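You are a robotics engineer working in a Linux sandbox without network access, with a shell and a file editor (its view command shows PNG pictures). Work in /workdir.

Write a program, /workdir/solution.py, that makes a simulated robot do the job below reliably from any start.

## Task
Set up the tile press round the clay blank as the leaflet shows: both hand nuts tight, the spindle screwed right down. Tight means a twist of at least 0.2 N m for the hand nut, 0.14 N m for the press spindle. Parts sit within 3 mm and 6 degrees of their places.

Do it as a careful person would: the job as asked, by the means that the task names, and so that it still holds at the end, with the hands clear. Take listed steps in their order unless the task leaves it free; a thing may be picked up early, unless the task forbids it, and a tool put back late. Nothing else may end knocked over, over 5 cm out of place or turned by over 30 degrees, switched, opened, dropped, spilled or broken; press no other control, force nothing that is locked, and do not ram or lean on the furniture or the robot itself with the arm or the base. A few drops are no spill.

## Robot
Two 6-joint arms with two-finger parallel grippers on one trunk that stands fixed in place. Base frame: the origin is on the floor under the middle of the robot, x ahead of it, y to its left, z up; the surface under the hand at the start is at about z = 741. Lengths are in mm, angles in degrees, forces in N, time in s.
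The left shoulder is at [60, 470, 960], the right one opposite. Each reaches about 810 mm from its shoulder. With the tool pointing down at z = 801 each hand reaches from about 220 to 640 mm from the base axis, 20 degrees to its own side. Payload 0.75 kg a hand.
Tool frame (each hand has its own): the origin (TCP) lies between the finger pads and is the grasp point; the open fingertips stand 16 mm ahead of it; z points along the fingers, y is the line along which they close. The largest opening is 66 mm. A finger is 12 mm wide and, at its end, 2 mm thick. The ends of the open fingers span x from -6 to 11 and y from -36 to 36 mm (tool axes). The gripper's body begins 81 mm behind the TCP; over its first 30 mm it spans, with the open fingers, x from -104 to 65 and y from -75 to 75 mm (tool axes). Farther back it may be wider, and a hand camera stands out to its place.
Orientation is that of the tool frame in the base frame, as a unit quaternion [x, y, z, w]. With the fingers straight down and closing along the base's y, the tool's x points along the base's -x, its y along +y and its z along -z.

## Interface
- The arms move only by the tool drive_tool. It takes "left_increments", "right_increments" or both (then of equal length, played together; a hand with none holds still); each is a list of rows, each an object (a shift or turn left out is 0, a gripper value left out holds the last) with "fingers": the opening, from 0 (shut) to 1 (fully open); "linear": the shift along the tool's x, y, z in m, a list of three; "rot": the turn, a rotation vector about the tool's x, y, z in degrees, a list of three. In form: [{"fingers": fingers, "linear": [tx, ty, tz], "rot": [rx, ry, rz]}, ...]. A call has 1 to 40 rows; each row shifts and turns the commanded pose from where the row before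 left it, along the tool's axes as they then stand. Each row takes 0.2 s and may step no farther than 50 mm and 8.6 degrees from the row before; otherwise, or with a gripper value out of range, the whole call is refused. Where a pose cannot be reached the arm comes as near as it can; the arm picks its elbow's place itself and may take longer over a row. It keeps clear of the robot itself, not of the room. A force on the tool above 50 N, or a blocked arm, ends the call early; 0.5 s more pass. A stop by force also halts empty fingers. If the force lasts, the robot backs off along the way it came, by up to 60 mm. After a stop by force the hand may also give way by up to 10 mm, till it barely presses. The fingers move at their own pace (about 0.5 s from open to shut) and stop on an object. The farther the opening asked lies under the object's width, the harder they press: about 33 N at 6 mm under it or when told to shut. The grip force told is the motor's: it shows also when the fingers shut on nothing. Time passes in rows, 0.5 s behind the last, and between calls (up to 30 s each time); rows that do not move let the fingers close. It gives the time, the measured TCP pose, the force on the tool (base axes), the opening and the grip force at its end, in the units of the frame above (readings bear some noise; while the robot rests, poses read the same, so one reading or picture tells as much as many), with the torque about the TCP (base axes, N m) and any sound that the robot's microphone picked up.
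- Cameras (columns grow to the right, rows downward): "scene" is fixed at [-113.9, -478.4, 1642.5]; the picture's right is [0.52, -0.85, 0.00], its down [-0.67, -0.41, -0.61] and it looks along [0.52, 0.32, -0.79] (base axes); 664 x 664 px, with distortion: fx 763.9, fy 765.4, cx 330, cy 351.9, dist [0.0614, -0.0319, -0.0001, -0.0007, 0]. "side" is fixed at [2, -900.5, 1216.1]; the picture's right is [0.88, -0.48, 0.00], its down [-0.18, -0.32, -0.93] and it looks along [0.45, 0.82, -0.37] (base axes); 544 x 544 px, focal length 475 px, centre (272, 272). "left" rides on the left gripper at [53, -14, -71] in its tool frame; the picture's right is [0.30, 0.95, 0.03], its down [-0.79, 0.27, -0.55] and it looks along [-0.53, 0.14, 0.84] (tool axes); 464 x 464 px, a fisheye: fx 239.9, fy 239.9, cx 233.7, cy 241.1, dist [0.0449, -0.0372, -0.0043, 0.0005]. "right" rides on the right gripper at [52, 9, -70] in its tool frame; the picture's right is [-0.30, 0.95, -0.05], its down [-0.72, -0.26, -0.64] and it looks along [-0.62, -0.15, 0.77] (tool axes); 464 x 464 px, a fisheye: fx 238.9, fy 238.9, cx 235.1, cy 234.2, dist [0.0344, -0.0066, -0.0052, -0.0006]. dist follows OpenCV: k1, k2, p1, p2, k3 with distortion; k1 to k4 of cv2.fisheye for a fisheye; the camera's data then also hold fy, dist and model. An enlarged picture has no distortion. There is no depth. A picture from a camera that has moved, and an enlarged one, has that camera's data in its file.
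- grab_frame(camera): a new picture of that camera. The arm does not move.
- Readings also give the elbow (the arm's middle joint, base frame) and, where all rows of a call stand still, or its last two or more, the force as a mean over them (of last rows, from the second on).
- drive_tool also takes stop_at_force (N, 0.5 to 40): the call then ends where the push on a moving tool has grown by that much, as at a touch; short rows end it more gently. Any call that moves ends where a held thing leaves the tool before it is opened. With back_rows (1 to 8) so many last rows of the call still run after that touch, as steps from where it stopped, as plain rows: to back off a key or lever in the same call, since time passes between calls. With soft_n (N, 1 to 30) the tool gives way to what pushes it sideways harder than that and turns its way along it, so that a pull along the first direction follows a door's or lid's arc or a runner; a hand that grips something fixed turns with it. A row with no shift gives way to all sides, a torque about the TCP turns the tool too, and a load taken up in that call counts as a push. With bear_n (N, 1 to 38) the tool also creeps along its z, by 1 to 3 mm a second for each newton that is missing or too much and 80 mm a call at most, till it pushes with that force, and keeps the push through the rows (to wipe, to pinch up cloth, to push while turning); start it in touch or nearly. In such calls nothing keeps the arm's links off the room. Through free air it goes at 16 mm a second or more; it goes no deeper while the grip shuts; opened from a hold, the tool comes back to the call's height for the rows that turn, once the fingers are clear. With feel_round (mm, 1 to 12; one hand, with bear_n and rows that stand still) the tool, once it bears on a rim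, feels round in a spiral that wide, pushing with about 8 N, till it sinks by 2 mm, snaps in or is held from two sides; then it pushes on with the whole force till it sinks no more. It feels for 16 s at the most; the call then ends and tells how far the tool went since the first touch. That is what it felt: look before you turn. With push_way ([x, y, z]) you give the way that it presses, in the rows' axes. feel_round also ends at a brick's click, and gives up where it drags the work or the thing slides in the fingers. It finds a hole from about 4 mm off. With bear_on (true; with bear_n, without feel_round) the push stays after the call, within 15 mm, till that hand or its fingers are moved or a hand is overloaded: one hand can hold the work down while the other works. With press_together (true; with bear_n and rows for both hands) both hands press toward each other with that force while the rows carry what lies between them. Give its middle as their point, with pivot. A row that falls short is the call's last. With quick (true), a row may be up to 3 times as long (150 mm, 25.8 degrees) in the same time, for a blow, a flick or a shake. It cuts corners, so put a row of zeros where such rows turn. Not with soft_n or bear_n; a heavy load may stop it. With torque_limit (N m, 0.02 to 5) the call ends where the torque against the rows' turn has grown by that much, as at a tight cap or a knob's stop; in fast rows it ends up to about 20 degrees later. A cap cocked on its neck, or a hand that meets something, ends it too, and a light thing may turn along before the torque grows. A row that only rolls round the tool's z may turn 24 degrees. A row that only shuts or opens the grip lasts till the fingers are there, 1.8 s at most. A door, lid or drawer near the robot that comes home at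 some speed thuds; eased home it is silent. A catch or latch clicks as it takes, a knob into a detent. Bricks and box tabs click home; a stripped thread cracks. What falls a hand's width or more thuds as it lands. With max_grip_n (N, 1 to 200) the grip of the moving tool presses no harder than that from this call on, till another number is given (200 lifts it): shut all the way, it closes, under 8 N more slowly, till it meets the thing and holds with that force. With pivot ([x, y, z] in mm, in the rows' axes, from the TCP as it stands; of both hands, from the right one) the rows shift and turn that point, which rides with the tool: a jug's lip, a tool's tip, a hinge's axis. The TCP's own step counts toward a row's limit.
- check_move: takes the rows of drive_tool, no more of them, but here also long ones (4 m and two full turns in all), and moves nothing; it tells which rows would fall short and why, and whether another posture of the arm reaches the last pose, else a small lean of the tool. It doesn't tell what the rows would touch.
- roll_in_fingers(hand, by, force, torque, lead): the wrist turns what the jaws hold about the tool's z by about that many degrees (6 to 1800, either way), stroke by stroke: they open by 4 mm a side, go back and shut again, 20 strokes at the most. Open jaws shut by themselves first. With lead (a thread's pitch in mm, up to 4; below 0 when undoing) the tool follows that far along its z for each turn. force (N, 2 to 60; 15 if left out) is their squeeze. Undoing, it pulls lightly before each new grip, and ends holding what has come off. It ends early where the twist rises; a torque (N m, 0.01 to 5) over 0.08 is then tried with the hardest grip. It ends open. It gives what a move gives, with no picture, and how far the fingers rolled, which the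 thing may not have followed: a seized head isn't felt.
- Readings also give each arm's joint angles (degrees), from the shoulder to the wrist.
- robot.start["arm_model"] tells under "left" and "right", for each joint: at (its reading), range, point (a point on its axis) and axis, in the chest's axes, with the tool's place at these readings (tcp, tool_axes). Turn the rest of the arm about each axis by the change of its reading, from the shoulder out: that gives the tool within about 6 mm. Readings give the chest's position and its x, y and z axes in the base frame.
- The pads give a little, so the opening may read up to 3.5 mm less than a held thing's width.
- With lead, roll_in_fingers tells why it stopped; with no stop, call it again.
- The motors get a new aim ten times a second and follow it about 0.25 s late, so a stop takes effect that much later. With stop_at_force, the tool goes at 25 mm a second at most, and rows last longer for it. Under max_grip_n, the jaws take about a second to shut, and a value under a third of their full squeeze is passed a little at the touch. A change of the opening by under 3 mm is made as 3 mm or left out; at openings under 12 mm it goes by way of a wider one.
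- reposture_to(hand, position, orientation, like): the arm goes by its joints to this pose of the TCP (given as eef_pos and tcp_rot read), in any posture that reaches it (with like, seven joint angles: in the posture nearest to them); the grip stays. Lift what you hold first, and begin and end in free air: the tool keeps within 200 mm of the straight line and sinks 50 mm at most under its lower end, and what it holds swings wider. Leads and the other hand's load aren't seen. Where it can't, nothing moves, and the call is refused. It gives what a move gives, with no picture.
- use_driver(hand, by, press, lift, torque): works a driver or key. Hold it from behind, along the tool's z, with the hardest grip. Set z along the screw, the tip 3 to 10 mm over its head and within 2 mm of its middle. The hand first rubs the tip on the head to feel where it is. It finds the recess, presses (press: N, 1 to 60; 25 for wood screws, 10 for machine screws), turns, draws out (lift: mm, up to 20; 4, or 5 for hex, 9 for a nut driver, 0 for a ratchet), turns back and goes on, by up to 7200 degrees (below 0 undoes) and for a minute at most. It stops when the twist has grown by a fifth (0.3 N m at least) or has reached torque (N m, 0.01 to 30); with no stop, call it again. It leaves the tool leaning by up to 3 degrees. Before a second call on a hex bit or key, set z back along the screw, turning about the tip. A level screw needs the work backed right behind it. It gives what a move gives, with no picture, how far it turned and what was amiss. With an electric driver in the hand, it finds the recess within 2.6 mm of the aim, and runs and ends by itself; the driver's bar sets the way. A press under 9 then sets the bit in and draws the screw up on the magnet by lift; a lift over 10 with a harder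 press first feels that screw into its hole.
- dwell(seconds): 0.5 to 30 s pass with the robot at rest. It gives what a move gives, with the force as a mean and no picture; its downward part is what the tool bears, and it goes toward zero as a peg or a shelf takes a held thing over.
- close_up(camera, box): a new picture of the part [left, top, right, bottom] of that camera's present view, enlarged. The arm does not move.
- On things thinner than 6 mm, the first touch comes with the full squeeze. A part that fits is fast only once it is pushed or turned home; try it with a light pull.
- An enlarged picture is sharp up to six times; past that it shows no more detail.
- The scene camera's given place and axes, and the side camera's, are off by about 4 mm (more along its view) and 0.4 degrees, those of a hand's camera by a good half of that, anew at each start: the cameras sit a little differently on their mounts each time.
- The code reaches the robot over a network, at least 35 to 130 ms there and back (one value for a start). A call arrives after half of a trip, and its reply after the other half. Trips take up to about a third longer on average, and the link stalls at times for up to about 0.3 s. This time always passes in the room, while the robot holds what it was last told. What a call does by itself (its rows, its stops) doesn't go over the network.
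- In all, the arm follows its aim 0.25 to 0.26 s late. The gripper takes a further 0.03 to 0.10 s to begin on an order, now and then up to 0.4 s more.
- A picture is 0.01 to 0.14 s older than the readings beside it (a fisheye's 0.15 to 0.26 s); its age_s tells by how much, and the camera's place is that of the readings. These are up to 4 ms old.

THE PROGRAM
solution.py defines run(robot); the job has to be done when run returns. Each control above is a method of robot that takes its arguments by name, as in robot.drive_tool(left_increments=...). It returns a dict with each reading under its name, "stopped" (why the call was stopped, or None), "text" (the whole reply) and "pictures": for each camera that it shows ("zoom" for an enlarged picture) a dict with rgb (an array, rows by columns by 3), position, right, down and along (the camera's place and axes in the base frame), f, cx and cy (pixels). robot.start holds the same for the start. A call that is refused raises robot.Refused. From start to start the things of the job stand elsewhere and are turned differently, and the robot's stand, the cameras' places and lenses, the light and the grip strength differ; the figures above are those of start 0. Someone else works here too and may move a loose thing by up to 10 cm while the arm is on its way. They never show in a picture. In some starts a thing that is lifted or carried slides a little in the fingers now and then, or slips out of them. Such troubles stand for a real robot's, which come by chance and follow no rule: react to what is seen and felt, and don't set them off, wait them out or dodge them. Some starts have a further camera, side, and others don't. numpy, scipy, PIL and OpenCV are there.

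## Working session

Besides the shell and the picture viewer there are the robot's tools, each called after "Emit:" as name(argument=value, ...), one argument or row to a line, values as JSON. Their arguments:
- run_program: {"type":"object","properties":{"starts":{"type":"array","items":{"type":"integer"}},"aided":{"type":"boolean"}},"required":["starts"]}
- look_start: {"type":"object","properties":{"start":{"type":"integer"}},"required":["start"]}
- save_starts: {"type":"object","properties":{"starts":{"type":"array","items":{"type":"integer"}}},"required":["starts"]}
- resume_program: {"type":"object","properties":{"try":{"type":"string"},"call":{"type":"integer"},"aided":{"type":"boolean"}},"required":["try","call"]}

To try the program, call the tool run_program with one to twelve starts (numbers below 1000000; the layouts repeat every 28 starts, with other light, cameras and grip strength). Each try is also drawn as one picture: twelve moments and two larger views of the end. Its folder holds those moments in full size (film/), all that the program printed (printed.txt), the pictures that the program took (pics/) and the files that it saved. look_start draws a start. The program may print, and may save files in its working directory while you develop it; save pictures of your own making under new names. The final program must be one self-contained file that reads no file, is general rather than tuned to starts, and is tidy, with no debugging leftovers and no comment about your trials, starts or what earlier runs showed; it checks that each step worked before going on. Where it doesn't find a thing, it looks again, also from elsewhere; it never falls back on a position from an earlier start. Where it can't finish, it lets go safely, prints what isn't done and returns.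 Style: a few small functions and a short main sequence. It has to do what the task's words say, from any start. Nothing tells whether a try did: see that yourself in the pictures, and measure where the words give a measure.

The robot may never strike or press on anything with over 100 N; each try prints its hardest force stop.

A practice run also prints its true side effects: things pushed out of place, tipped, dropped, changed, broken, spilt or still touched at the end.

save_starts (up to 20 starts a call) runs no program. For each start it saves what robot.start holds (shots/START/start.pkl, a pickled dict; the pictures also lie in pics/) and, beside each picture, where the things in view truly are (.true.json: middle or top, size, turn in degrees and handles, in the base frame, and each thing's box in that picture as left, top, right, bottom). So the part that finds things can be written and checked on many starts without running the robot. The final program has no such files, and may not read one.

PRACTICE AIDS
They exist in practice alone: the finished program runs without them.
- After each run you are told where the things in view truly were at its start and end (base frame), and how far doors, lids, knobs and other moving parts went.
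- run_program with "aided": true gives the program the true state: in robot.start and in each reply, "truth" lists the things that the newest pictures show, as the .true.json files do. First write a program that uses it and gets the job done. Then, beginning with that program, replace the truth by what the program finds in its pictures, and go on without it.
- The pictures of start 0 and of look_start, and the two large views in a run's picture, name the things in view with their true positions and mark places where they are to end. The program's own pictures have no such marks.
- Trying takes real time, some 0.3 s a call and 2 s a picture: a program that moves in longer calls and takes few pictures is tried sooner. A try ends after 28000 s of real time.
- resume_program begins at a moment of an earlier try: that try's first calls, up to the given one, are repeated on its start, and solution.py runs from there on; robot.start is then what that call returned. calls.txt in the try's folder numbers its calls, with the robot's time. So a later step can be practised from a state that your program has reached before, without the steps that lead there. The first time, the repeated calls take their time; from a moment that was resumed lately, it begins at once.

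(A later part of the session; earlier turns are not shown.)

```bash
cd /workdir && cat src/40_arm.py src/45_parts.py
```

```text
# ---------------------------------------------------------------- arms

UPPER_ARM, FOREARM, HAND = np.array([59.55, 0, 300]), 300.0, 199.7
LOW_STOP = np.array([-175, -104, 22, -175, 8, -175]) + 2.0
HIGH_STOP = np.array([175, 70, 155, 175, 126, 175]) - 2.0
DOWN = spin(180, Y)
TIP = shift(4.4, 0, 16.3)
WIDE_OPEN = 66.0
FINGER = np.r_[box((-0.4, 9.2), (0, 1.8), [16.4]), box((-19.6, 19.6), (5.4, 22), [-38])]
JAW = [FINGER, box((-24, 25), (6, 23), (-38, -81))]
JAWS = {side: [hull(piece * [1, side, 1]) for piece in JAW] for side in (1, -1)}
PALM = [np.r_[box((-19, 19), (-75, 75), (-81, -105)), box((-33, 33), (-75, 75), (-92, -100))],
        box((-35, 28), (-30, 30), (-100, -225)), box((-108, -35), (-26, 26), (-96, -145))]


def forward(joints):
    """The tool's pose, from the shoulder."""
    upper = turn(Z * joints[0]) @ turn(Y * joints[1])
    lower = upper @ turn(Y * joints[2])
    axes = lower @ turn(Z * joints[3]) @ turn(Y * joints[4]) @ turn(Z * joints[5])
    return pose(upper @ UPPER_ARM + lower[:, 2] * FOREARM + axes[:, 2] * HAND, axes)


def backward(frames):
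    """The joint angles for tool poses given from the shoulder, whatever their stops."""
    wrist, upper = frames[..., :3, 3] - frames[..., :3, 2] * HAND, norm(UPPER_ARM)
    span = np.clip(norm(wrist, axis=-1), 10, upper + FOREARM - 1e-3)
    crank, waist = np.arctan2(UPPER_ARM[0], UPPER_ARM[2]), np.arctan2(wrist[..., 1], wrist[..., 0])
    lift = np.arccos(unit(wrist)[..., 2]) - np.arccos((upper ** 2 + span ** 2 - FOREARM ** 2) / (2 * upper * span))
    bend = np.arccos((span ** 2 - upper ** 2 - FOREARM ** 2) / (2 * upper * FOREARM))
    axes = Rotation.from_euler("YZ", -np.stack([lift + bend, waist], -1)).as_matrix() @ frames[..., :3, :3]
    return np.degrees(np.stack([waist, lift - crank, bend + crank, np.arctan2(axes[..., 1, 2], axes[..., 0, 2]),
                                np.arccos(np.clip(axes[..., 2, 2], -1, 1)),
                                np.arctan2(axes[..., 2, 1], -axes[..., 2, 0])], -1))


def rows_between(start, goal):
    """Rows of drive_tool that lead from one commanded pose to another."""
    step = gap(goal, start)
    count = int(max(norm(step[:3]) / 48, norm(step[3:]) / 8.4)) + 1
    frames = [between(start, goal, k / count) for k in range(count + 1)]
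    moves = [inv(a) @ b for a, b in zip(frames, frames[1:])]
    return [{"linear": (move[:3, 3] / 1000).tolist(), "rot": turn_vector(move).tolist()} for move in moves]


def straight(start, goal, pace):
    """The poses on a straight way at so many mm a row."""
    count = int(max(norm(gap(goal, start)[:3]) / pace, norm(gap(goal, start)[3:]) / 6)) + 1
    return [between(start, goal, k / count) for k in range(1, count + 1)]


def drag(joints, ways):
    """By how much friction makes each joint's reading differ from its command, given the way it last went."""
    reach = norm(forward(joints)[:2, 3])
    return np.where(ways > 0, [-0.12, -0.4, -0.2, -0.1, -0.15, -0.12], [0.12, 0.0025 * reach, 0.3, 0.1, 0.15, 0.12])


class Trouble(Exception):
    """A step did not work."""


class Stopped(Trouble):
    """The robot ended a move early."""


class Lost(Exception):
    """The job cannot go on."""


class Arm:
    """One arm. Poses are true ones: the readings, corrected by trim (joints, shoulder's place, camera's turn)."""

    def __init__(self, robot, side):
        self.robot, self.side, self.reply, self.rested = robot, side, robot.start, False
        self.sign = 1 if side == "left" else -1
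        self.shoulder = np.add(robot.start["chest position"], robot.start["arm_model"][side]["point"][1])
        self.lens = robot.start["pictures"][side]
        self.aim = self.reading()
        self.bracket = inv(self.aim) @ camera_pose(self.lens)
        self.trim, self.ways = np.zeros(12), np.ones(6)
        self.calibrated, self.load, self.hold, self.barred = False, None, None, []

    @property
    def mount(self):
        """The camera's pose in the tool's frame."""
        return pose(axes=turn(self.trim[9:])) @ self.bracket

    def value(self, name):
        return np.array(self.reply[f"{self.side}_{name}"])

    def reading(self):
        return pose(self.value("eef_pos"), Rotation.from_quat(self.value("tcp_rot")).as_matrix())

    def joints(self, read=None):
        return backward(pose(-self.shoulder) @ (self.reading() if read is None else read))

    def tool(self, joints=None):
        joints = self.joints() if joints is None else joints
        return pose(self.shoulder + self.trim[6:9]) @ forward(joints + self.trim[:6])

    def solve(self, frames):
        """The joint readings at which the tool has these poses."""
        return backward(pose(-self.shoulder - self.trim[6:9]) @ frames) - self.trim[:6]

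    def leeway(self, frames):
        """How many degrees the joints stay off their stops at these poses."""
        joints = self.solve(frames)
        return np.minimum(joints + np.minimum(self.trim[:6], 0) - LOW_STOP, HIGH_STOP - joints).min(-1)

    def hand(self, opening):
        """The corners of the hand's convex pieces, in the tool's frame."""
        jaws = [(piece + Y * opening / 2) * [1, side, 1] for piece in JAW for side in (1, -1)]
        return jaws + PALM + [apply(self.mount, box((-9, 9), (-9, 9), (-17, -1)))]

    def hand_points(self, opening):
        return np.vstack([skin(piece, 6 if k < 2 else 11) for k, piece in enumerate(self.hand(opening))])

    def send(self, rows, aim, **options):
        """Plays rows that end at the commanded pose aim."""
        self.rested = False
        for first in range(0, len(rows), 40):
            self.reply = self.robot.drive_tool(**{f"{self.side}_increments": rows[first:first + 40]}, **options)
            if self.reply["stopped"]:
                self.aim = self.reading()
                raise Stopped(f"the {self.side} arm was stopped: {self.reply['stopped']}")
        self.aim = aim
        DEBUG.get("trace", lambda *a: None)(self, rows)  #DEV

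    def follow(self, frames, **options):
        """Goes through these poses, commanding each joint ahead by its lag."""
        rows, aim, joints = [], self.aim, self.joints()
        for frame in frames:
            before, joints = joints, self.solve(self.within_reach(frame))
            self.ways = np.where(abs(joints - before) > 0.05, np.sign(joints - before), self.ways)
            ahead = self.command(joints)
            rows, aim = rows + rows_between(aim, ahead), ahead
        self.send(rows, aim, **options)

    def command(self, joints):
        return pose(self.shoulder) @ forward(joints - drag(joints, self.ways))

    def within_reach(self, frame):
        """The pose, drawn towards the shoulder as far as the arm's length needs."""
        inward = unit((self.shoulder - apply(frame, -Z * HAND)) * [1, 1, 0])
        for step in range(0, 100, 2):
            if self.leeway(pose(inward * step) @ frame) > -1.5:
                return pose(inward * step) @ frame
        raise Trouble(f"the {self.side} arm cannot reach {frame[:3, 3].round()}")

    def route(self, start, goal):
        """The poses on a way by the joints, one for each row."""
        ends = self.solve(start), self.solve(goal)
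        frames = [self.tool(joints) for joints in np.linspace(*ends, 13)]
        rows = 12 * max(max(norm(gap(b, a)[:3]) / 36, norm(gap(b, a)[3:]) / 7.5) for a, b in zip(frames, frames[1:]))
        return [self.tool(joints) for joints in np.linspace(*ends, int(rows) + 2)]

    def go(self, frames, trust=1.0):
        """A move through free air, from which the arm learns how far it comes to rest off its command."""
        self.follow(frames)
        self.aim = between(self.aim, self.command(self.joints()), trust)

    def line(self, goal, pace=15.0, **options):
        self.follow(straight(self.tool(), goal, pace), **options)

    def rise(self, height, pace=8.0):
        self.go(straight(self.tool(), shift(z=height) @ self.tool(), pace))

    def descent(self, goal, height):
        """A way straight down to a pose from at least this height: shorter moves stick and jump."""
        top = shift(z=max(height, self.tool()[2, 3] - goal[2, 3] - 6)) @ goal
        return straight(self.tool(), top, 10) + straight(top, goal, 4.5)

    def lower(self, goal, tolerance):
        """Comes down to a pose through free air, and does so again while the fingertips land too far off."""
        for count in range(10):
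            self.go(self.descent(goal, 12), max(0.7 * 0.7 ** count, 0.35))
            miss = norm(gap(goal @ TIP, self.tool() @ TIP)[:3] * [1, 1, 0.5])
            log("   lower", gap(goal @ TIP, self.tool() @ TIP))  #DEV
            if miss < tolerance + 0.12 * count or (count > 0 and miss > 7):
                break
        if miss > 7:
            self.barred.append(goal)
            raise Trouble(f"the {self.side} arm does not get to {goal[:3, 3].round()}")

    def bear(self, force, seconds=0.2, **options):
        """Presses straight down with this force. Tells whether feeling round, if asked for, found a hole."""
        with suppress(Stopped):
            self.send([{} for _ in range(round(seconds * 5))], self.aim, bear_n=force, push_way=(-self.tool()[2, :3]).tolist(), **options)
        self.aim = self.reading()
        return "sank" in str(self.reply["stopped"])

    def roll(self, angle, pace=22.5, **options):
        """Turns the hand about its own axis, clockwise as seen from the wrist. Tells whether it went all the way."""
        count = int(np.ceil(abs(angle) / pace))
        with suppress(Stopped):
            self.send([{"rot": [0, 0, float(angle) / count]} for _ in range(count)], self.aim @ spin(angle), **options)
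            return True
        return False

    def grip(self, opening, force=200):
        self.send([{"fingers": min(1.0, float(opening) / WIDE_OPEN)}], self.aim, max_grip_n=force)
        return float(self.value("opening"))

    def look(self, points=None):
        """A picture from the hand's camera: the whole of it, or the part round these points."""
        if not self.rested:
            self.reply, self.rested = self.robot.dwell(seconds=0.5), True
        if points is None:
            return View(self, self.robot.grab_frame(camera=self.side)["pictures"][self.side])
        wide = View(self, self.lens)
        pixels = np.clip(wide.project(points), 0, wide.size)
        half = int(np.clip(np.ptp(pixels, axis=0).max() / 2 + 1, wide.size / 11, wide.size / 2))
        x, y = (int(c) for c in np.clip((pixels.min(0) + pixels.max(0)) / 2, half, wide.size - half))
        reply = self.robot.close_up(camera=self.side, box=[x - half, y - half, x + half, y + half])
        return View(self, reply["pictures"]["zoom"])

    def rest_pose(self):
        return self.tool(np.array([10.0 * self.sign, -30, 120, 0, 90, 0]))


# ---------------------------------------------------------------- the parts (sizes at a scale of 1)

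HOLES, POSTS = (-38.0, 38.0), (-75.0, 75.0)
PLATE_TOP, POST_TOP, STUD_TOP, PIN_FOOT, PIN_LENGTH = 20.3, 96.0, 124.5, 7.5, 46.0
PINS_IN_HOLDER = box((-20, 20), [0], [4.5])
PETALS = [((ring(1, corners=12) * [7.3, 3.6] + [12, 0]) @ turn(Z * angle)[:2, :2], 13) for angle in range(0, 360, 45)]
SHAPES = {
    "base": ([(rect(200, 100), 0, PLATE_TOP)] + [(ring(9, x), PLATE_TOP, POST_TOP) for x in POSTS]
             + [(ring(4, x, 16), POST_TOP, STUD_TOP) for x in POSTS], [(ring(4.2, x), PLATE_TOP) for x in HOLES]),
    "crossbar": ([(rect(190, 32), 0, 15.3), (ring(12), 15.3, 19)], [(ring(6.4), 19)] + [(ring(4.7, x), 15.3) for x in POSTS]),
    "punch": ([(rect(45.2, 45.2), 0, 9.6), (ring(11), 9.6, 28)],),
    "mould": ([(rect(100, 56), 0, 20)], [(rect(46.8, 46.8), 20)] + [(ring(4.65, x), 20) for x in HOLES],
              [(rect(27, 56, x), 0, 20) for x in (-36.5, 36.5)] + [(rect(46, 5, 0, y), 0, 20) for y in (-25.5, 25.5)]),
    "pin holder": ([(rect(80, 44), 0, 20)], [(ring(5.2, x), 20) for x in (-20, 20)]),
    "clay": ([(rect(43, 43), 0, 11)],),
    "spindle holder": ([(rect(70, 70), 0, 40)],),
    "die": ([(rect(100, 56), 0, 9), (rect(45, 45), 9, 13)], PETALS + [(ring(4.65, x), 9) for x in HOLES]),
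    "spindle": ([(ring(3, corners=16), 0, 3), (ring(5.5), 3, 44.2), (ring(9.8), 44.2, 47.5), (ring(6.7), 47.5, 64), (ring(24.3), 64, 79)],),
    "nut": ([(ring(9), 0, 2.5), (ring(15, corners=8), 2.5, 16)], [(ring(4.35), 16)]),
    "pin": ([(ring(3.2, corners=16), 0, 1.2), (ring(4), 0.7, 45.3), (ring(3.2, corners=16), 44.8, PIN_LENGTH)],),
}
# Against the table's colour, as logarithms: brightness, red less green, green less blue; then their spreads.
TEAL, WOOD = ((-0.75, -0.35, -0.1), (0.35, 0.15, 0.2)), ((-0.5, 0.19, 0.3), (0.3, 0.1, 0.2))
BLACK, STEEL = ((-1.4, 0, -0.04), (0.5, 0.12, 0.15)), ((-0.6, 0, -0.03), (0.35, 0.1, 0.12))
COLOURS = {"base": TEAL, "crossbar": TEAL, "pin holder": WOOD, "spindle holder": WOOD, "nut": BLACK, "spindle": BLACK,
           "punch": ((-1, 0.92, 0.1), (0.4, 0.28, 0.5)), "clay": ((-0.5, 0.42, 0.15), (0.3, 0.16, 0.25)), "pin": STEEL,
           "die": ((-0.05, 0.03, 0.07), (0.25, 0.08, 0.1)), "mould": ((-0.35, 0, -0.05), (0.25, 0.08, 0.12))}
# The ways in which a part may lie, as turns about its y axis; the usual one comes first.
RESTS = {"spindle": (73,), "spindle holder": (0, 90), "pin": (90, 0), "nut": (0, 90, 180), "clay": (0, 90), "punch": (0, 35, 123)}
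# How many ways round its z axis a part looks the same.
FOLDS = {"clay": 4, "punch": 4, "spindle holder": 4, "nut": 8, "spindle": 24, "pin": 12}
# Where the fingertips take a part: x and z on it, the spot on the fingers (x, z), its width, the ways round, and
# whether that grip is firm enough to put the part into the press.
ROUND, BOTH_WAYS, CROSSWISE = range(0, 360, 15), (0, 180), (90, 270)
ASKEW = [way + angle for way in BOTH_WAYS for angle in range(-45, 46, 15)]
GRIPS = {"pin": [(0, 28, (0, 0), 8, ROUND[::2], True)], "clay": [(0, 6, (0, 0), 43, ROUND[::6], True)],
         "punch": [(0, 18, (0, -3), 22, ROUND, True)], "crossbar": [(0, 6, (0, 0), 32, BOTH_WAYS, True)],
         "die": [(0, 3.5, (x, 0), 56, BOTH_WAYS, True) for x in (0, 8)] + [(0, 9.3, (0, 0), 45, CROSSWISE, False)],
         "mould": [(0, 7, (x, 0), 56, BOTH_WAYS, True) for x in (0, 8)] + [(x, 10, (0, 0), 27, CROSSWISE, False) for x in (-36.5, 36.5)],
         "nut": [(0, 7, (-3.5, 0), 27.7, ROUND[::3], True)], "base": [(x, 54, (0, -22), 18, ROUND, False) for x in POSTS],
         "spindle": [(0, 71, (-2, -3), 48, ASKEW, True), (0, 34, (0, -4), 11, ASKEW, False)]}
SQUEEZE = {"clay": 4.0}


class Part:
    """A thing on the table. Once it is in the press, place is its pose in the base's frame."""

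    def __init__(self, kind, scale, frame=None):
        self.kind, self.scale, self.frame, self.place, self.known_grasps = kind, scale, frame, None, None
        self.shape = Shape(scale, *SHAPES[kind])
        self.alone = [(self.shape, np.eye(4))]
        self.twins = [spin(angle) for angle in range(0, 360, 360 // FOLDS.get(kind, 2))]
        self.rests = [self.lying(spin(angle, Y)) for angle in RESTS.get(kind, (0,))]

    def lying(self, axes):
        """The pose with these axes that has the middle over the origin and the lowest point at height 0."""
        return shift(*-apply(axes, self.shape.middle)[:2], -apply(axes, self.shape.points)[:, 2].min()) @ axes

    def may_rest(self):
        """The ways in which it may be laid down: the one nearest to how it is turned now, and the more usual ones."""
        return self.rests[:np.argmax([rest[2, :3] @ self.frame[2, :3] for rest in self.rests]) + 1]

    @property
    def middle(self):
        return apply(self.frame, self.shape.middle)

    @property
    def points(self):
        return apply(self.frame, self.shape.points)

    @property
    def solids(self):
        return placed(self.shape.solids, self.frame)

    def grasps(self, arm):
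        """The tool's poses, in the part's frame, in which the hand can take it; the width and firmness of each."""
        if self.known_grasps is None:
            found, attitudes = [], np.array([np.eye(4)] + self.rests)
            for x, z, spot, width, yaws, firm in GRIPS[self.kind]:
                hand, pinch = arm.hand_points(width * self.scale + 9), TIP @ shift(spot[0], 0, spot[1])
                for yaw, lean in product(yaws, range(-180, 180, 5)):
                    corner = Z * 4.8 * abs(np.sin(np.radians(lean))) * (spot[1] == 0)
                    frame = pose(self.scale * (X * x + Z * z) + corner) @ spin(yaw) @ spin(lean, Y) @ DOWN @ inv(pinch)
                    if (attitudes @ frame)[:, 2, 2].min() < -0.45:
                        room = distance(apply(frame, hand), self.shape.solids)
                        found += [(frame, width * self.scale, firm)] * all(room > 0.04 * (TIP[2, 3] - hand[:, 2]))
            self.known_grasps = [np.array(column) for column in zip(*found)]
        return self.known_grasps
```

```bash
cd /workdir && cat src/50_calibrate.py src/60_detect.py
```

```text
# ---------------------------------------------------------------- calibration

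NOMINAL_TABLE = 741.0
FINGERTIPS = box((0, 10), (-40, 40), (-10, 20))
FINGER_EDGES = [((-0.43, -0.16, 16.07), (-22.46, 5.91, -46.05)), ((-0.43, -0.16, 16.07), (9.23, 0, 16.67)),
                ((9.23, 0, 16.67), (23.57, 8.07, -58.96)), ((8.94, 1.78, 16.76), (15.84, 15.89, -16.5))]


class OpenFingers:
    """The edges of the open fingers, to be fitted like a shape."""

    def __init__(self, opening):
        self.solids = []
        self.edges = np.vstack([edge_samples(*((np.array(ends) + Y * opening / 2) * [1, side, 1]), Z, Z)
                                for ends in FINGER_EDGES for side in (1, -1)])

    def visible(self, frame, eye, blockers):
        return apply(frame, self.edges[:, :3]), self.edges[:, 3:6] @ frame[:3, :3].T, self.edges[:, 13]


def calibrate_camera(view):
    """Finds where the camera truly sits on its hand, from the fingers in its picture."""
    fingers, shifts = OpenFingers(view.opening), box(np.arange(-7, 7.1, 0.7), np.arange(-7, 7.1, 0.7), range(-10, 11))
    rough = slide([view], fingers, [view.tool], shifts @ view.tool[:3, :3].T)
    found, score = fit([view], [(fingers, np.eye(4))], rough, [2, 2, 2, 0.02, 0.02, 0.02], 1.5)
    if score > 0.4:
        view.arm.bracket = pose(gap(inv(found) @ view.frame, view.arm.mount)[:3]) @ view.arm.bracket
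    return score > 0.4


def ground_grid(low, high, step, z):
    xs, ys = np.meshgrid(np.arange(low[0], high[0], step), np.arange(low[1], high[1], step), indexing="ij")
    return np.stack([xs, ys, np.full(xs.shape, float(z))], -1)


def landmarks(view):
    """Distinct spots on the table: where they seem to lie, their rays in the camera's axes and their looks."""
    low = np.maximum(view.eye[:2] - 380, (180, -520))
    grid = ground_grid(low, np.minimum(view.eye[:2] + 380, (900, 700)), 1, NOMINAL_TABLE + 8)
    rgb, seen = view.colours(grid)
    grey = np.log(rgb.mean(2, dtype=np.float32) + 20)
    grey = np.clip(150 + 190 * np.arcsinh(4 * (grey - cv2.blur(grey, (71, 71)))) / 3, 0, 255).astype(np.uint8)
    seen = cv2.erode((seen & (unit(view.eye - grid)[..., 2] > 0.6)).astype(np.uint8), np.ones((13, 13)))
    spots, looks = cv2.SIFT_create(1200, contrastThreshold=0.025).detectAndCompute(grey, seen)
    places = at_height(np.reshape([spot.pt[::-1] for spot in spots], (-1, 2)) + low - 0.25, grid[0, 0, 2])
    return places, unit(places - view.eye) @ view.frame[:3, :3], np.array([spot.angle for spot in spots]), looks


def shared_rays(first, second):
    """The rays of the landmarks that two views share."""
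    (places, rays, angles, looks), (other_places, other_rays, other_angles, other_looks) = first, second
    if min(len(places), len(other_places)) < 8:
        return np.zeros((0, 6))
    unlike = cdist(looks, other_looks)
    unlike[(cdist(places, other_places) > 120) | (np.cos(np.radians(angles[:, None] - other_angles)) < 0.9)] = 999
    ranked = np.sort(unlike, 1)
    mine = np.flatnonzero((ranked[:, 0] < 0.85 * ranked[:, 1]) & (ranked[:, 0] < 330))
    theirs = unlike.argmin(1)[mine]
    if len(mine) < 8:
        return np.zeros((0, 6))
    agree = cv2.estimateAffine2D(places[mine, :2], other_places[theirs, :2], ransacReprojThreshold=7)[1].ravel() > 0
    return np.c_[rays[mine], other_rays[theirs]][agree & (agree.sum() >= 7)]


def ray_meetings(frames, pairs, rays):
    """By how much each pair of rays misses, and where they come nearest."""
    eyes = frames[pairs, :3, 3]
    a, b = (np.einsum("nij,nj->ni", frames[pairs[:, k], :3, :3], rays[:, 3 * k:3 * k + 3]) for k in (0, 1))
    normal, baseline = np.cross(a, b), eyes[:, 1] - eyes[:, 0]
    depth = (np.cross(baseline, b) * normal).sum(1) / (normal ** 2).sum(1)
    return (baseline * unit(normal)).sum(1), eyes[:, 0] + a * depth[:, None]


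def calibrate_arms(arms, views):
    """Trims the joints' offsets till the views agree. Gives the table's rough height."""
    for view in views:
        view.frame = view.arm.tool(view.joints) @ view.arm.mount
    marks = [landmarks(view) for view in views]
    shared = {(i, j): shared_rays(marks[i], marks[j]) for i in range(len(views)) for j in range(i)
              if norm(views[i].eye - views[j].eye) > 40}
    pairs, rays = np.array([pair for pair in shared for _ in shared[pair]]), np.vstack(list(shared.values()))
    if len(rays) < 60:
        raise Trouble("the cameras show too little to calibrate the arms by")

    def frames(trims):
        for arm, trim in zip(arms, trims.reshape(2, -1)):
            arm.trim = trim
        return np.array([view.arm.tool(view.joints) @ view.arm.mount for view in views])

    trims, stiffness = np.zeros(24), np.diag(1 / np.tile([2] * 6 + [2] * 3 + [0.25] * 3, 2) ** 2)
    for scale in (20, 10, 6, 4, 2, 1.5, 1, 1, 1):
        miss, places = ray_meetings(frames(trims), pairs, rays)
        rates = np.array([ray_meetings(frames(trims + step), pairs, rays)[0] - miss for step in np.eye(24) / 1e3]) * 1e3
        weighted = rates * 0.25 / (scale ** 2 + miss ** 2)
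        trims = trims - np.linalg.solve(weighted @ rates.T + stiffness, weighted @ miss + stiffness @ trims)
    for view, frame in zip(views, frames(trims)):
        view.frame = frame
    DEBUG.update(miss=miss, pairs=pairs)  #DEV
    levels = NOMINAL_TABLE + np.arange(-16, 16.1, 0.5)
    return levels[np.exp(-((places[abs(miss) < 1.5, 2:] - levels) / 2.5) ** 2).sum(0).argmax()]


# ---------------------------------------------------------------- finding things

CORNER, FAR_CORNER, CELL = np.array([140.0, -620.0]), np.array([860.0, 680.0]), 2.0
GROUND = ground_grid(CORNER, FAR_CORNER, CELL, 0)
FLAT_SLACK = (10, 10, 1.5, 0.3, 0.3, 10)
ROUND_A_PIN = np.r_[box(range(-24, 25, 12), (-12, 12), [0]), box((-31, 31), (-4, 4), [0])]


def cells(points):
    """The index into a map of the ground for each point."""
    index = ((points[..., :2] - CORNER) / CELL + 0.5).astype(np.int32)
    return np.clip(index[..., 0], 0, GROUND.shape[0] - 1), np.clip(index[..., 1], 0, GROUND.shape[1] - 1)


def footprint(points):
    corners = cv2.convexHull(np.stack(cells(points)[::-1], -1))
    return cv2.fillConvexPoly(np.zeros(GROUND.shape[:2], np.uint8), corners, 1) > 0


def grown(area, margin):
    disc = cv2.getStructuringElement(cv2.MORPH_ELLIPSE, (2 * int(margin / CELL) + 1,) * 2)
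    return cv2.dilate(area.astype(np.float32), disc).astype(area.dtype)


def top_view(views, z):
    """The views joined into one from above, sharp at this height, in colours relative to the table's."""
    grid, total, weights = GROUND + Z * z, np.full(GROUND.shape, -5e-7), 1e-7
    for view in views:
        rgb, seen = view.colours(grid)
        colours, steep = np.log(rgb + np.float32(8)), unit(view.eye - grid)[..., 2]
        below = colours[seen & (steep > 0.65) & (abs(grid[..., 0] - 450) < 200) & (abs(grid[..., 1] - 80) < 420)]
        if len(below) > 500:
            table = np.median(below[below[:, 2] >= np.median(below[:, 2])], 0)
            weight = (steep ** 12 * cv2.blur(np.float32(~grown(~seen, 10)), (7, 7)))[..., None]
            total, weights = total + (colours - table) * weight, weights + weight
    return np.float32(total / weights @ np.array([[1 / 3, 1, 0], [1 / 3, -1, 1], [1 / 3, 0, -1]]))


def edge_maps(top):
    """For eight directions of an edge, how clearly the top view shows one."""
    down, across = (cv2.Sobel(top, cv2.CV_32F, *way) / 8 for way in ((0, 1), (1, 0)))
    for angle in np.radians(np.arange(8, dtype=np.float32) * 22.5):
        c, s = np.cos(angle), np.sin(angle)
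        strength = np.maximum(norm(across * c - down * s, axis=2) - norm(down * c + across * s, axis=2), 0)
        yield cv2.blur(cv2.dilate(strength ** 2 / (strength ** 2 + 0.025 ** 2), np.ones((3, 3))), (3, 3))


def pattern_mean(maps, offsets):
    """For each cell, the mean of the maps' values, each taken at its offset from that cell."""
    return sum(np.roll(values, -np.round(offset[:2] / CELL).astype(int), (0, 1)) for values, offset in zip(maps, offsets)) / len(offsets)


def evenness(top, offsets):
    """For each cell, how alike the colours are at these offsets from it."""
    colours = top / np.float32([0.3, 0.1, 0.1])
    return np.exp((pattern_mean(repeat(colours), offsets) ** 2 - pattern_mean(repeat(colours ** 2), offsets)).sum(2))


def proposals(part, rest, views, table, allowed):
    """The poses at which the part, lying this way, best matches the top view, each with its match in colour.
    A pin mirrors any colour, so it is told by the even ground round it instead."""
    level = np.median(part.shape.visible(rest, Z * 1e4)[0][:, 2])
    top, (colour, spread) = top_view(views, table + level), COLOURS[part.kind]
    edges, alike = list(edge_maps(top)), np.float32(np.exp(-0.5 * (((top - colour) / spread) ** 2).sum(2)))
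    bulk = skin(max(part.shape.pieces, key=lambda piece: ConvexHull(piece).volume), 6)
    inner = apply(rest, 0.75 * bulk + 0.25 * bulk.mean(0))[::len(bulk) // 30 + 1]
    upright = abs(rest[2, 2]) > 0.99
    angles = np.arange(0, 360 / len(part.twins) if upright else 360, min(10, 700 / np.ptp(part.shape.points)))
    scores, hues = [], []
    for angle in angles:
        points, ways, _ = part.shape.visible(spin(angle) @ rest, Z * 1e4)
        use = np.flatnonzero((abs(ways[:, 2]) < 0.7) & (abs(points[:, 2] - level) < 25))
        use = use[::len(use) // 90 + 1]
        outline = pattern_mean([edges[round(heading(way) / 22.5) % 8] for way in ways[use]], points[use])
        hues.append(pattern_mean(repeat(alike), apply(spin(angle), inner)))
        if part.kind == "pin":
            hues[-1] *= evenness(top, apply(spin(angle), ROUND_A_PIN))
        scores.append(hues[-1] * outline ** 2 * allowed)
    scores = np.array(scores)
    for _ in range(4 if upright else 12):
        k, *cell = np.unravel_index(scores.argmax(), scores.shape)
        yield pose(GROUND[tuple(cell)] + Z * table) @ spin(angles[k]) @ rest, hues[k][tuple(cell)]
        similar = np.cos(np.radians(angles - angles[k])) > (-2 if upright else 0.9)
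        scores[similar[:, None, None] & (norm(GROUND - GROUND[tuple(cell)], axis=2) < 16)] = 0


def facing(views, point, count=4):
    """The views that show this point best."""
    seen = [v for v in views if v.contains(v.project(point), 25)[0] and not hidden(point[None], v.eye, v.fingers(), -3)[0]]
    return sorted(seen, key=lambda view: norm(view.eye - point))[:count]


def settle_on_table(part, views, frame, reach, blockers=()):
    """The pose of a part that lies on the table within reach of this pose, and the share of its edges found."""
    centre, steps = pose(apply(frame, part.shape.middle)), np.linspace(-reach, reach, 19)
    turned = [centre @ spin(k * 120 / np.ptp(part.shape.points)) @ inv(centre) @ frame for k in range(-2, 3)]
    frame = slide(views, part.shape, turned, box(steps, steps, [0]), blockers)
    return fit(views, part.alone, frame, FLAT_SLACK, 3, blockers)


def table_area(top):
    """Where the table is: within the long straight edges at which the darker floor ends."""
    area, slope = np.ones(GROUND.shape[:2], bool), np.stack(np.gradient(cv2.blur(top[..., 0], (3, 3))), -1)
    for inward in (0, 90):
        rises = []
        for angle in np.arange(inward - 20, inward + 20, 0.5):
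            normal = turn(Z * angle)[:, 0]
            depth = np.int32((GROUND @ normal + 1200) / CELL)
            rise = np.bincount(depth.ravel(), (np.clip(slope @ normal[:2], -0.1, 0.1) * np.clip(2 * top[..., 0] + 2.2, 0, 1)).ravel())
            rises.append((rise.max(), depth > rise.argmax()))
        rise, inside = max(rises, key=lambda found: found[0])
        DEBUG[inward] = rise  #DEV
        area &= inside | (rise < 4)
    return area


def come_to_rest(part, frame, surface):
    """The pose, raised and tipped so that the part's middle is as low as this map of heights allows."""
    points, centre = apply(frame, part.shape.points), pose(apply(frame, part.shape.middle))
    x, y, _ = (points - centre[:3, 3]).T
    rise, *slopes = linprog([1, 0, 0], np.c_[-np.ones(len(x)), -y, x], points[:, 2] - surface[cells(points)],
                            bounds=[(None, None), (-0.8, 0.8), (-0.8, 0.8)]).x
    return nudged(centre, np.r_[0, 0, rise, np.degrees(np.arctan(slopes)), 0]) @ inv(centre) @ frame


def settle_on_things(part, views, frame, surface, blockers):
    """The pose of a part that lies on or against other things near this pose, and the share of its edges found."""
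    steps = np.linspace(-8, 8, 9)
    guesses = [come_to_rest(part, pose(step) @ frame, surface) for step in box((-5, 5), (-5, 5), [0])]
    return fit(views, part.alone, slide(views, part.shape, guesses, box(steps, steps, steps), blockers), (8, 8, 8, 4, 4, 8), 5, blockers)


def wrong_face(part, view, frame):
    """Whether a nut in this pose would show its bright steel boss where the picture doesn't, or the other way round."""
    if part.kind != "nut" or abs(frame[2, 2]) < 0.7:
        return False
    rings = [at_height(ring(radius), 16 * (frame[2, 2] > 0)) for radius in (6.7, 11.5)]
    inner, outer = view.colours(apply(frame, part.scale * np.array(rings)))[0].mean((1, 2))
    DEBUG["boss"] = inner, outer  #DEV
    return (inner > 1.25 * outer + 4) != (frame[2, 2] < 0)


def detect(part, rest, views, table, allowed, others, surface=None):
    """The likeliest pose of a part that lies this way within the allowed area, and how sure it is.
    It is sought on the table, or on a surface that is given as a map of heights."""
    blockers, best = [solid for other in others for solid in other.solids], (rest, 0.0)
    taken = np.any([footprint(other.points) for other in others], 0)
    level, allowed = (table, allowed & ~taken) if surface is None else (table + 15, allowed & grown(surface > table, 80))
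    for frame, hue in proposals(part, rest, views, level, allowed):
        near = facing(views, apply(frame, part.shape.middle))
        if near:
            frame, score = (settle_on_table(part, near, frame, 9, blockers) if surface is None
                            else settle_on_things(part, near, frame, surface, blockers))
            room = allowed[cells(apply(frame, part.shape.middle))] and distance(apply(frame, part.shape.points), blockers).min() > -4
            if room and not wrong_face(part, near[0], frame):
                DEBUG.setdefault("cand", []).append((part.kind, frame, score, hue, DEBUG.get("boss")))  #DEV
                best = max(best, (frame, score * min(1.0, 2 * hue) - 0.08 * (surface is not None)), key=lambda found: found[1])
    return best


def measure_scale(parts, views):
    """The parts' true scale and the table's height, from where the parts seem to be in each view."""
    sights = []
    for part in parts:
        found = [(*fit([view], part.alone, part.frame, (20, 20, 20, 0.3, 0.3, 3), 8), view.eye) for view in views]
        found = sorted(found, key=lambda item: -item[1] / norm(item[2] - part.middle))[:6]
        sights.append([(eye, frame[:3, 3] - eye) for frame, _, eye in found])
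    eyes, rays = np.moveaxis(sights, 2, 0)
    ratios = np.arange(0.9, 1.1, 0.001)
    places = eyes + ratios[:, None, None, None] * rays
    best = norm(places - np.median(places, 2, keepdims=True), axis=3).sum((1, 2)).argmin()
    DEBUG["scale"] = places[best][0], 0  #DEV
    return parts[0].scale * ratios[best], np.median(places[best, ..., 2])
```

```bash
cd /workdir && cat src/70_bench.py src/75_plan.py src/80_handle.py
```

```text
# ---------------------------------------------------------------- the workbench

# Where the left hand looks from: place, turn about the upright, lean about x and y. The right hand mirrors it.
LOOKOUTS = [(330, 300, 990, 0, 0, 0), (520, 320, 990, 40, 0, -12), (500, 200, 960, -150, 0, 0), (520, 40, 980, -70, -18, -18),
            (400, 90, 940, -90, 0, 0), (300, 40, 980, 30, -15, 12), (400, 200, 930, 100, 10, -18)]
LOOSE = ["base", "crossbar", "punch", "mould", "pin holder", "clay", "spindle holder", "die", "nut", "nut", "spindle"]
SURE = 0.38
ROBOT_FRONT = np.float32(115 * (GROUND[..., 0] < 190))


def lookouts(arm, twist=0):
    for x, y, z, yaw, roll, pitch in LOOKOUTS:
        yield pose((x, y * arm.sign, z), turn((roll * arm.sign, pitch, 0))) @ spin(yaw * arm.sign + twist) @ DOWN


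def around(points, margin):
    return (points[::5, None] + box(*[(-margin, margin)] * 2, [0])).reshape(-1, 3)


class Bench:
    """All that is known of the table and the things on it."""

    def __init__(self, robot):
        self.robot, self.arms = robot, [Arm(robot, side) for side in ("left", "right")]
        self.parts, self.table, self.scale, self.chance = [], NOMINAL_TABLE, 0.96, np.random.default_rng(0)
        self.area, self.clutter = np.ones(GROUND.shape[:2], bool), np.full(GROUND.shape[:2], 135, np.float32)

    def all(self, kind):
        return [part for part in self.parts if part.kind == kind]

    @property
    def base(self):
        return self.parts[0]

    def heights(self, skip=(), below=np.inf):
        """A map of how high things stand over the table."""
        result = np.maximum(self.clutter, ROBOT_FRONT)
        for part in self.parts:
            for piece in part.shape.pieces if part not in skip else []:
                corners = apply(part.frame, piece)
                height = np.float32(corners[:, 2].max() - self.table)
                result = np.maximum(result, footprint(corners) * height * (height < below))
        return result

    def solids(self, skip=()):
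        return [solid for part in self.parts if part not in skip for solid in part.solids]

    def travel(self, arm, goal):
        """Takes the hand and its load up, across over all that is in the way, and down to the goal."""
        other = self.arms[arm is self.arms[0]]
        if norm(gap(goal, arm.rest_pose())) > 1 and norm(gap(other.rest_pose(), other.tool())[:3]) > 40:
            self.travel(other, other.rest_pose())
        points = arm.hand_points(float(arm.value("opening")))
        if arm.load:
            points = np.r_[points, apply(arm.hold, arm.load.shape.points)]
        start, goal = arm.tool(), arm.within_reach(goal)
        route, heights = arm.route(start, goal), grown(self.heights([arm.load]), 24) + self.table + 20
        levels = np.array([f[2, 3] + (heights[cells(apply(f, points))] - apply(f, points)[:, 2]).max() for f in route])
        levels[[0, -1]] = np.maximum(levels[[0, -1]], (start[2, 3], goal[2, 3]))
        steps = np.maximum(abs(np.subtract.outer(*[np.arange(len(route))] * 2)) - 1, 0)
        levels = (levels - 16 * steps).max(1)
        levels = np.minimum(np.maximum.accumulate(levels), np.maximum.accumulate(levels[::-1])[::-1])
        route = [shift(z=z - frame[2, 3]) @ frame for z, frame in zip(levels, route)]
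        arm.go(straight(start, route[0], 22) + route[1:] + straight(route[-1], goal, 18))

    def tour(self, twist=0):
        """Pictures of the whole table from both hands."""
        views = []
        for arm in self.arms:
            for frame in lookouts(arm, twist):
                if arm.leeway(frame) > 0:
                    self.travel(arm, frame)
                    views.append(arm.look())
                    arm.calibrated = arm.calibrated or calibrate_camera(arm.look(apply(arm.tool(), FINGERTIPS)))
        DEBUG.get("tour", lambda v: None)(views)  #DEV
        return views

    def survey(self):
        """Calibrates the arms and finds all things, with further tours till all are found."""
        views = []
        for twist, least in ((0, SURE), (60, 0.85 * SURE), (-60, 0.65 * SURE)):
            views += self.tour(twist)
            self.table = calibrate_arms(self.arms, views)
            top = top_view(views, self.table)
            self.area = table_area(top)
            for _ in range(2):
                self.scale, self.table = measure_scale(self.find_all(LOOSE[:2], views, 0), views)
            found = self.find_all(LOOSE, views, least)
            if sum(part.kind != "spindle holder" for part in found) == len(LOOSE) - 1:
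                return self.take_stock(found, top)
        raise Trouble("not all parts of the press were found")

    def find_all(self, kinds, views, least):
        found = []
        for kind in kinds:
            part = Part(kind, self.scale)
            part.frame, score = best_of([detect(part, rest, views, self.table, grown(self.area, 4), found) for rest in part.rests], 0.08)
            log("found", kind, score)  #DEV
            found += [part] * bool(score > least)
        return found

    def take_stock(self, found, top):
        """Notes the parts, the pins in their holder, and whatever else lies on the table."""
        self.parts = found
        holder = self.all("pin holder")[0]
        self.parts += [Part("pin", self.scale, holder.frame @ pose(self.scale * place)) for place in PINS_IN_HOLDER]
        strange = self.area & ((abs(top[..., 1:]).max(2) > 0.16) | (top[..., 0] < -1.0))
        for part in self.parts:
            strange &= ~grown(footprint(part.points), 22)
        strange = ~grown(~grown(~grown(~strange, 8), 60), 50)
        self.clutter = np.float32(50 * strange)

    def group(self, part):
        """The parts that are fitted to a picture as one with this one, the leading one first."""
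        if part is self.base or part.place is not None:
            return [self.base] + [other for other in self.parts if other.place is not None]
        holder = self.all("pin holder")[0]
        rack = [holder] + [pin for pin in self.all("pin") if norm(pin.middle - holder.middle) < 30 and tilt(pin.frame) < 15
                           and all(pin is not arm.load for arm in self.arms)]
        return rack if part in rack else [part]

    def locate(self, view, part, reach=12):
        """Brings the pose of a part on the table, and of those that go with it, up to date. Tells how sure it is."""
        group = self.group(part)
        if view.arm.load:
            view.arm.load.frame = view.tool @ view.arm.hold
        lead, blockers = group[0], self.solids(group)
        members = [(other.shape, inv(lead.frame) @ other.frame) for other in group]
        guesses = [lead.frame] + ([settle_on_table(lead, [view], lead.frame, reach, blockers)[0]] if reach else [])
        slack = (10, 10, 0.6 if view.arm.load else 3, 0.3, 0.3, 10)
        frame, score = best_of([fit([view], members, levelled(guess), slack, 2.5, blockers) for guess in guesses], 0.03)
        log("locate", part.kind, score, gap(frame, lead.frame))  #DEV
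        snap("locate " + part.kind, view, (members, frame, blockers))  #DEV
        if score > SURE:
            for other, (_, local) in zip(group, members):
                other.frame = frame @ local
        return score

    def overlook(self, point):
        """Two pictures of the surroundings of a point, from the nearer hand."""
        arm, views = self.arms[bool(point[1] < 0)], []
        arm.grip(WIDE_OPEN)
        for side in (-1, 1):
            axes = spin(heading(point - arm.shoulder) + 40 * side) @ spin(8, Y) @ DOWN
            self.travel(arm, pose((point[0], point[1], self.table + 200)) @ axes @ shift(45))
            views.append(arm.look())
        return views

    def seek(self, part, views, radius):
        """The likeliest pose of a part within this radius of where it was, and how sure it is."""
        others = [other for other in self.parts if other not in self.group(part)]
        allowed = self.area & (norm((GROUND - part.middle)[..., :2], axis=2) < radius)
        rests = part.rests[:1] if part.kind == "pin" else part.rests
        found = [detect(part, rest, views, self.table, allowed, others) for rest in rests]
        if max(score for _, score in found) < 1.8 * SURE:
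            surface = self.table - grown(-self.heights(self.group(part), 65), 2)
            found += [detect(part, rest, views, self.table, allowed, others, surface) for rest in rests]
        log("search", part.kind, radius, np.array([(tilt(f), s) for f, s in found]).ravel())  #DEV
        return best_of(found, 0.06)

    def search(self, part):
        """Finds a part again that is not where it was thought to be: first nearby, then on the whole table."""
        group, views = self.group(part), self.overlook(part.middle)
        DEBUG.get("searched", lambda *a: None)(self, part, views)  #DEV
        lead, (frame, score) = group[0], self.seek(group[0], views, 170)
        if score < 1.3 * SURE:
            views += self.tour()
            DEBUG.get("searched", lambda *a: None)(self, part, views)  #DEV
            frame, score = best_of([(frame, score), self.seek(lead, views, 2000)], 0.08)
        if score < 0.8 * SURE:
            raise Lost(f"the {part.kind} is nowhere to be seen")
        snap("search", views[0], (lead.alone, frame, []))  #DEV
        alike = [frame @ twin for twin in lead.twins] if tilt(frame) < 6 else [frame]
        change = min(alike, key=lambda found: norm(gap(found, lead.frame)[3:])) @ inv(lead.frame)
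        for other in group:
            other.frame = change @ other.frame


# ---------------------------------------------------------------- choosing grasps

NEVER, PER_MOVE, BACK_OF_TABLE = 1e3, 0.7, 600
SPOTS = box(range(230, 580, 15), range(-330, 480, 15), [0])


def opening_for(width):
    return min(WIDE_OPEN, width + 12)


def leaning(tools):
    return np.degrees(np.arccos(np.clip(-tools[..., 2, 2], -1, 1)))


def crowding(bench, part):
    """Maps of the heights of all other things, with ever wider margins round them."""
    heights = bench.heights([part])
    return np.stack([grown(heights, margin) for margin in (2, 4, 8, 12)], -1)


def pose_costs(bench, arm, tools, opening, maps):
    """How awkward each of these tool poses is, from lean, reach and room round the hand; NEVER where it can't be."""
    costs, lean = np.full(len(tools), NEVER), leaning(tools)
    use = np.flatnonzero(lean < 63)
    leeway = np.minimum(arm.leeway(tools[use]), arm.leeway(shift(z=25) @ tools[use])) if len(use) else use
    use, leeway = use[leeway > 0], leeway[leeway > 0]
    hand = np.float32(arm.hand_points(opening))
    slack = np.float32(bench.table + 0.05 * (TIP[2, 3] - hand[:, 2]) - 1)
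    for first in range(0, len(use), 500):
        batch = use[first:first + 500]
        points = hand @ np.float32(tools[batch, :3, :3]).transpose(0, 2, 1) + np.float32(tools[batch, None, :3, 3])
        hits = (points[..., 2:] - slack[:, None] < maps[cells(points)]).any(1)
        costs[batch] = hits @ [NEVER, 1.0, 0.3, 0.1] + (lean[batch] / 60) ** 2
    costs[use] += np.interp(leeway, (0, 4, 22), (4, 0.4, 0))
    for barred in arm.barred:
        costs += 3 * (norm((tools - barred) * [150, 150, 150, 1], axis=(1, 2)) < 80)
    return costs


def grasp_costs(bench, part, frames):
    """For each pose of the part, each arm and each grasp, how awkward it is to take or leave it there."""
    (grasps, widths, firm), maps = part.grasps(bench.arms[0]), crowding(bench, part)
    costs = np.zeros((len(frames), 2, len(grasps)))
    for (k, arm), width in product(enumerate(bench.arms), set(widths)):
        tools = (np.array(frames)[:, None] @ grasps[widths == width]).reshape(-1, 4, 4)
        costs[:, k, widths == width] = pose_costs(bench, arm, tools, opening_for(width), maps).reshape(len(frames), -1)
    return costs + 0.3 * ~firm


def clearance(free):
    """A map of how far each free cell is from the nearest that is not."""
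    return cv2.distanceTransform(free.astype(np.uint8), cv2.DIST_L2, 5) * CELL


def free_poses(bench, part, count, avoid):
    """A spread of poses in which the part could be laid on the table, the more the nearer to the robot's middle."""
    room = clearance(bench.area & (bench.heights([part]) == 0) & (GROUND[..., 0] < BACK_OF_TABLE) & ~avoid)
    attitudes, found = [spin(yaw) @ rest for yaw in ROUND for rest in part.may_rest()], []
    for k, attitude in enumerate(attitudes):
        points = apply(attitude, part.shape.points)
        points = np.r_[points[ConvexHull(points[:, :2]).vertices], points[::10]]
        found += [(*spot[:2], k, spare) for spot, spare in zip(SPOTS, room[cells(SPOTS[:, None] + points)].min(1)) if spare > 12]
    found = np.reshape(found, (-1, 4))
    appeal = np.minimum(found[:, 3], 35) / (1 + (found[:, 1] / 150) ** 2)
    chosen = found[np.argsort(bench.chance.exponential(size=len(found)) / appeal)[:count]]
    return [shift(x, y, bench.table) @ attitudes[int(k)] for x, y, k, _ in chosen]


def next_move(bench, part, goals, goal_costs, avoid=np.False_):
    """The first move (arm, grasp's number, pose, its number if it's a goal) on the easiest way of the part to any goal.
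    The part is laid down on the way where that lets a hand take it better."""
    now = grasp_costs(bench, part, [part.frame])
    frames, costs = list(goals), goal_costs
    for count in (100, 400):
        if (now + costs).min() > (1.3 if count == 100 else 4):
            stops = free_poses(bench, part, count, avoid)
            at_stops, onward = grasp_costs(bench, part, stops), goal_costs.min(0)
            for _ in range(2):
                via = at_stops + (at_stops + onward).min((1, 2), keepdims=True) + PER_MOVE
                onward = np.minimum(onward, via.min(0))
            frames, costs = frames + stops, np.concatenate([costs, via])
    k, arm, grasp = np.unravel_index((now + costs).argmin(), costs.shape)
    log("plan", part.kind, (now + costs).min(), "now", now[0, arm, grasp], "direct", (now + goal_costs).min(), "arm", arm, "goal" if k < len(goals) else "via", frames[k][:3, 3],  #DEV
        "lean", leaning(part.frame @ part.known_grasps[0][grasp]), leaning(frames[k] @ part.known_grasps[0][grasp]), "w", part.known_grasps[1][grasp])  #DEV
    if (now + costs).min() >= NEVER:
        raise Trouble(f"no hand can bring the {part.kind} to its place")
    return bench.arms[arm], grasp, frames[k], k if k < len(goals) else None


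# ---------------------------------------------------------------- taking and leaving things

def reach_for(bench, arm, part, grasp, opening):
    """Brings the open fingers round a part, watching it on the way."""
    arm.grip(opening)
    before = part.middle
    bench.travel(arm, shift(z=part.points[:, 2].max() - apply(part.frame @ grasp, TIP[:3, 3])[2] + 35) @ part.frame @ grasp)
    if bench.locate(arm.look(), part) < SURE or norm(part.middle - before) > 14:
        raise Trouble(f"the {part.kind} is not where it was")
    for height, tolerance in ((part.points[:, 2].max() - apply(part.frame @ grasp, TIP[:3, 3])[2] + 8, 3.0), (0, 1.5)):
        arm.lower(shift(z=height) @ part.frame @ grasp, tolerance)
        if bench.locate(arm.look(), part, 0) < 0.75 * SURE:
            raise Trouble(f"the {part.kind} has been moved")


def pick(bench, arm, part, number):
    """Takes a part with the grasp of that number, and lifts it clear."""
    grasp, width, _ = (column[number] for column in part.grasps(arm))
    reach_for(bench, arm, part, grasp, opening_for(width))
    log("pick", part.kind, "off", gap(part.frame @ grasp, arm.tool()))  #DEV
    if np.ptp(part.points[:, 2]) < 9:
        arm.bear(2, 1.0)
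    hold = inv(arm.tool()) @ part.frame
    opening = arm.grip(0, SQUEEZE.get(part.kind, 200))
    log("gripped", opening, width, arm.value("finger_force"))  #DEV
    if not -4.5 < opening - width < 3:
        raise Trouble(f"the fingers did not get hold of the {part.kind}")
    arm.load, arm.hold = part, shift(y=-(hold @ grasp @ TIP)[1, 3]) @ hold
    arm.rise(32, 5)
    measure_hold(arm)


def measure_hold(arm):
    """Measures how the load sits in the fingers, and tells whether it was recognised there.
    It is taken to have slid only where the picture says so clearly."""
    part = arm.load
    view = arm.look(None if np.ptp(part.shape.points) > 85 else around(apply(arm.tool() @ arm.hold, part.shape.points), 18))
    start, axes, steps = view.tool @ arm.hold, view.tool[:3, :3], np.linspace(-7.7, 7.7, 23)
    frame, score = fit([view], part.alone, start, (0.7, 0.4, 0.3, 0.5, 0.5, 1.5), 1.2, axes=axes)
    turned = [view.tool @ TIP @ spin(angle, Y) @ inv(TIP) @ arm.hold for angle in range(-16, 17, 4)]
    slid = [fit([view], part.alone, slide([view], part.shape, [guess], box(steps, [0], steps + 3) @ axes.T), (5, 0.5, 5, 1, 8, 2), 1.5, axes=axes)
            for guess in turned]
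    other, other_score = max(slid, key=lambda found: found[1])
    log("hold", part.kind, score, gap(inv(view.tool) @ frame, arm.hold), other_score, gap(inv(view.tool) @ other, arm.hold))  #DEV
    snap("hold " + part.kind, view, (part.alone, frame, []), *[(part.alone, other, [])] * bool(other_score > score + 0.1))  #DEV
    if other_score > score + 0.1:
        frame, score = other, other_score
    if view.opening < 3:
        raise Trouble(f"the {part.kind} has slipped out of the fingers")
    if score > 0.5 * SURE:
        arm.hold, part.frame = inv(view.tool) @ frame, frame
    return score > 0.5 * SURE


def let_go(arm, height=45):
    """Opens the fingers a little and draws them up."""
    arm.load = None
    arm.grip(float(arm.value("opening")) + 13)
    arm.rise(height)


def put(bench, arm, frame):
    """Lays the load on the table."""
    part = arm.load
    bench.travel(arm, shift(z=25) @ frame @ inv(arm.hold))
    measure_hold(arm)
    arm.lower(shift(z=9) @ frame @ inv(arm.hold), 5.0)
    arm.line(shift(z=-3) @ frame @ inv(arm.hold), 4)
    part.frame = frame
    let_go(arm)
    if bench.locate(arm.look(), part) < SURE:
        raise Trouble(f"the {part.kind} did not stay where it was laid")


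def fetch(bench, part, goals, costs, avoid=np.False_):
    """Takes a part so that it can be brought to one of the goals. Gives the arm that holds it and the goal's number."""
    for _ in range(6):
        arm, grasp, frame, goal = next_move(bench, part, goals, costs, avoid)
        pick(bench, arm, part, grasp)
        if goal is not None:
            return arm, goal
        put(bench, arm, frame)
    raise Trouble(f"the {part.kind} does not come to lie as a hand needs it")


def set_aside(bench, part, avoid):
    """Moves a part out of an area."""
    goals = free_poses(bench, part, 150, avoid)
    arm, goal = fetch(bench, part, goals, grasp_costs(bench, part, goals))
    put(bench, arm, goals[goal])


def empty_hand(bench, arm):
    """Lays down what the hand still holds, and draws it up clear of everything."""
    for _ in range(2):
        if arm.load:
            arm.load.frame = arm.tool() @ arm.hold
        if arm.load and arm.value("opening") > 3:
            with suppress(Trouble):
                arm.rise(50, 5)
                frames = np.array(free_poses(bench, arm.load, 400, np.False_))[:, None] @ np.array(arm.load.twins)
                tools = frames.reshape(-1, 4, 4) @ inv(arm.hold)
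                costs = pose_costs(bench, arm, tools, opening_for(arm.value("opening")), crowding(bench, arm.load))
                put(bench, arm, tools[costs.argmin()] @ arm.hold)
    if arm.load or arm.tool()[2, 3] < bench.table + 190:
        let_go(arm, max(10, bench.table + 200 - arm.tool()[2, 3]))


def persist(step, bench, part, *details):
    """Does a step with a part. After any trouble it frees the hands, finds the part anew and tries again."""
    for _ in range(6):
        try:
            return step(bench, part, *details)
        except Trouble as trouble:
            print(f"Trying again, as {trouble}.")
            log("TROUBLE", trouble)  #DEV
            DEBUG["truth"](bench, bench.arms[0], part.kind)  #DEV
        for arm in bench.arms:
            empty_hand(bench, arm)
        bench.search(part)
    raise Lost(f"there is no end of trouble with the {part.kind}")
```

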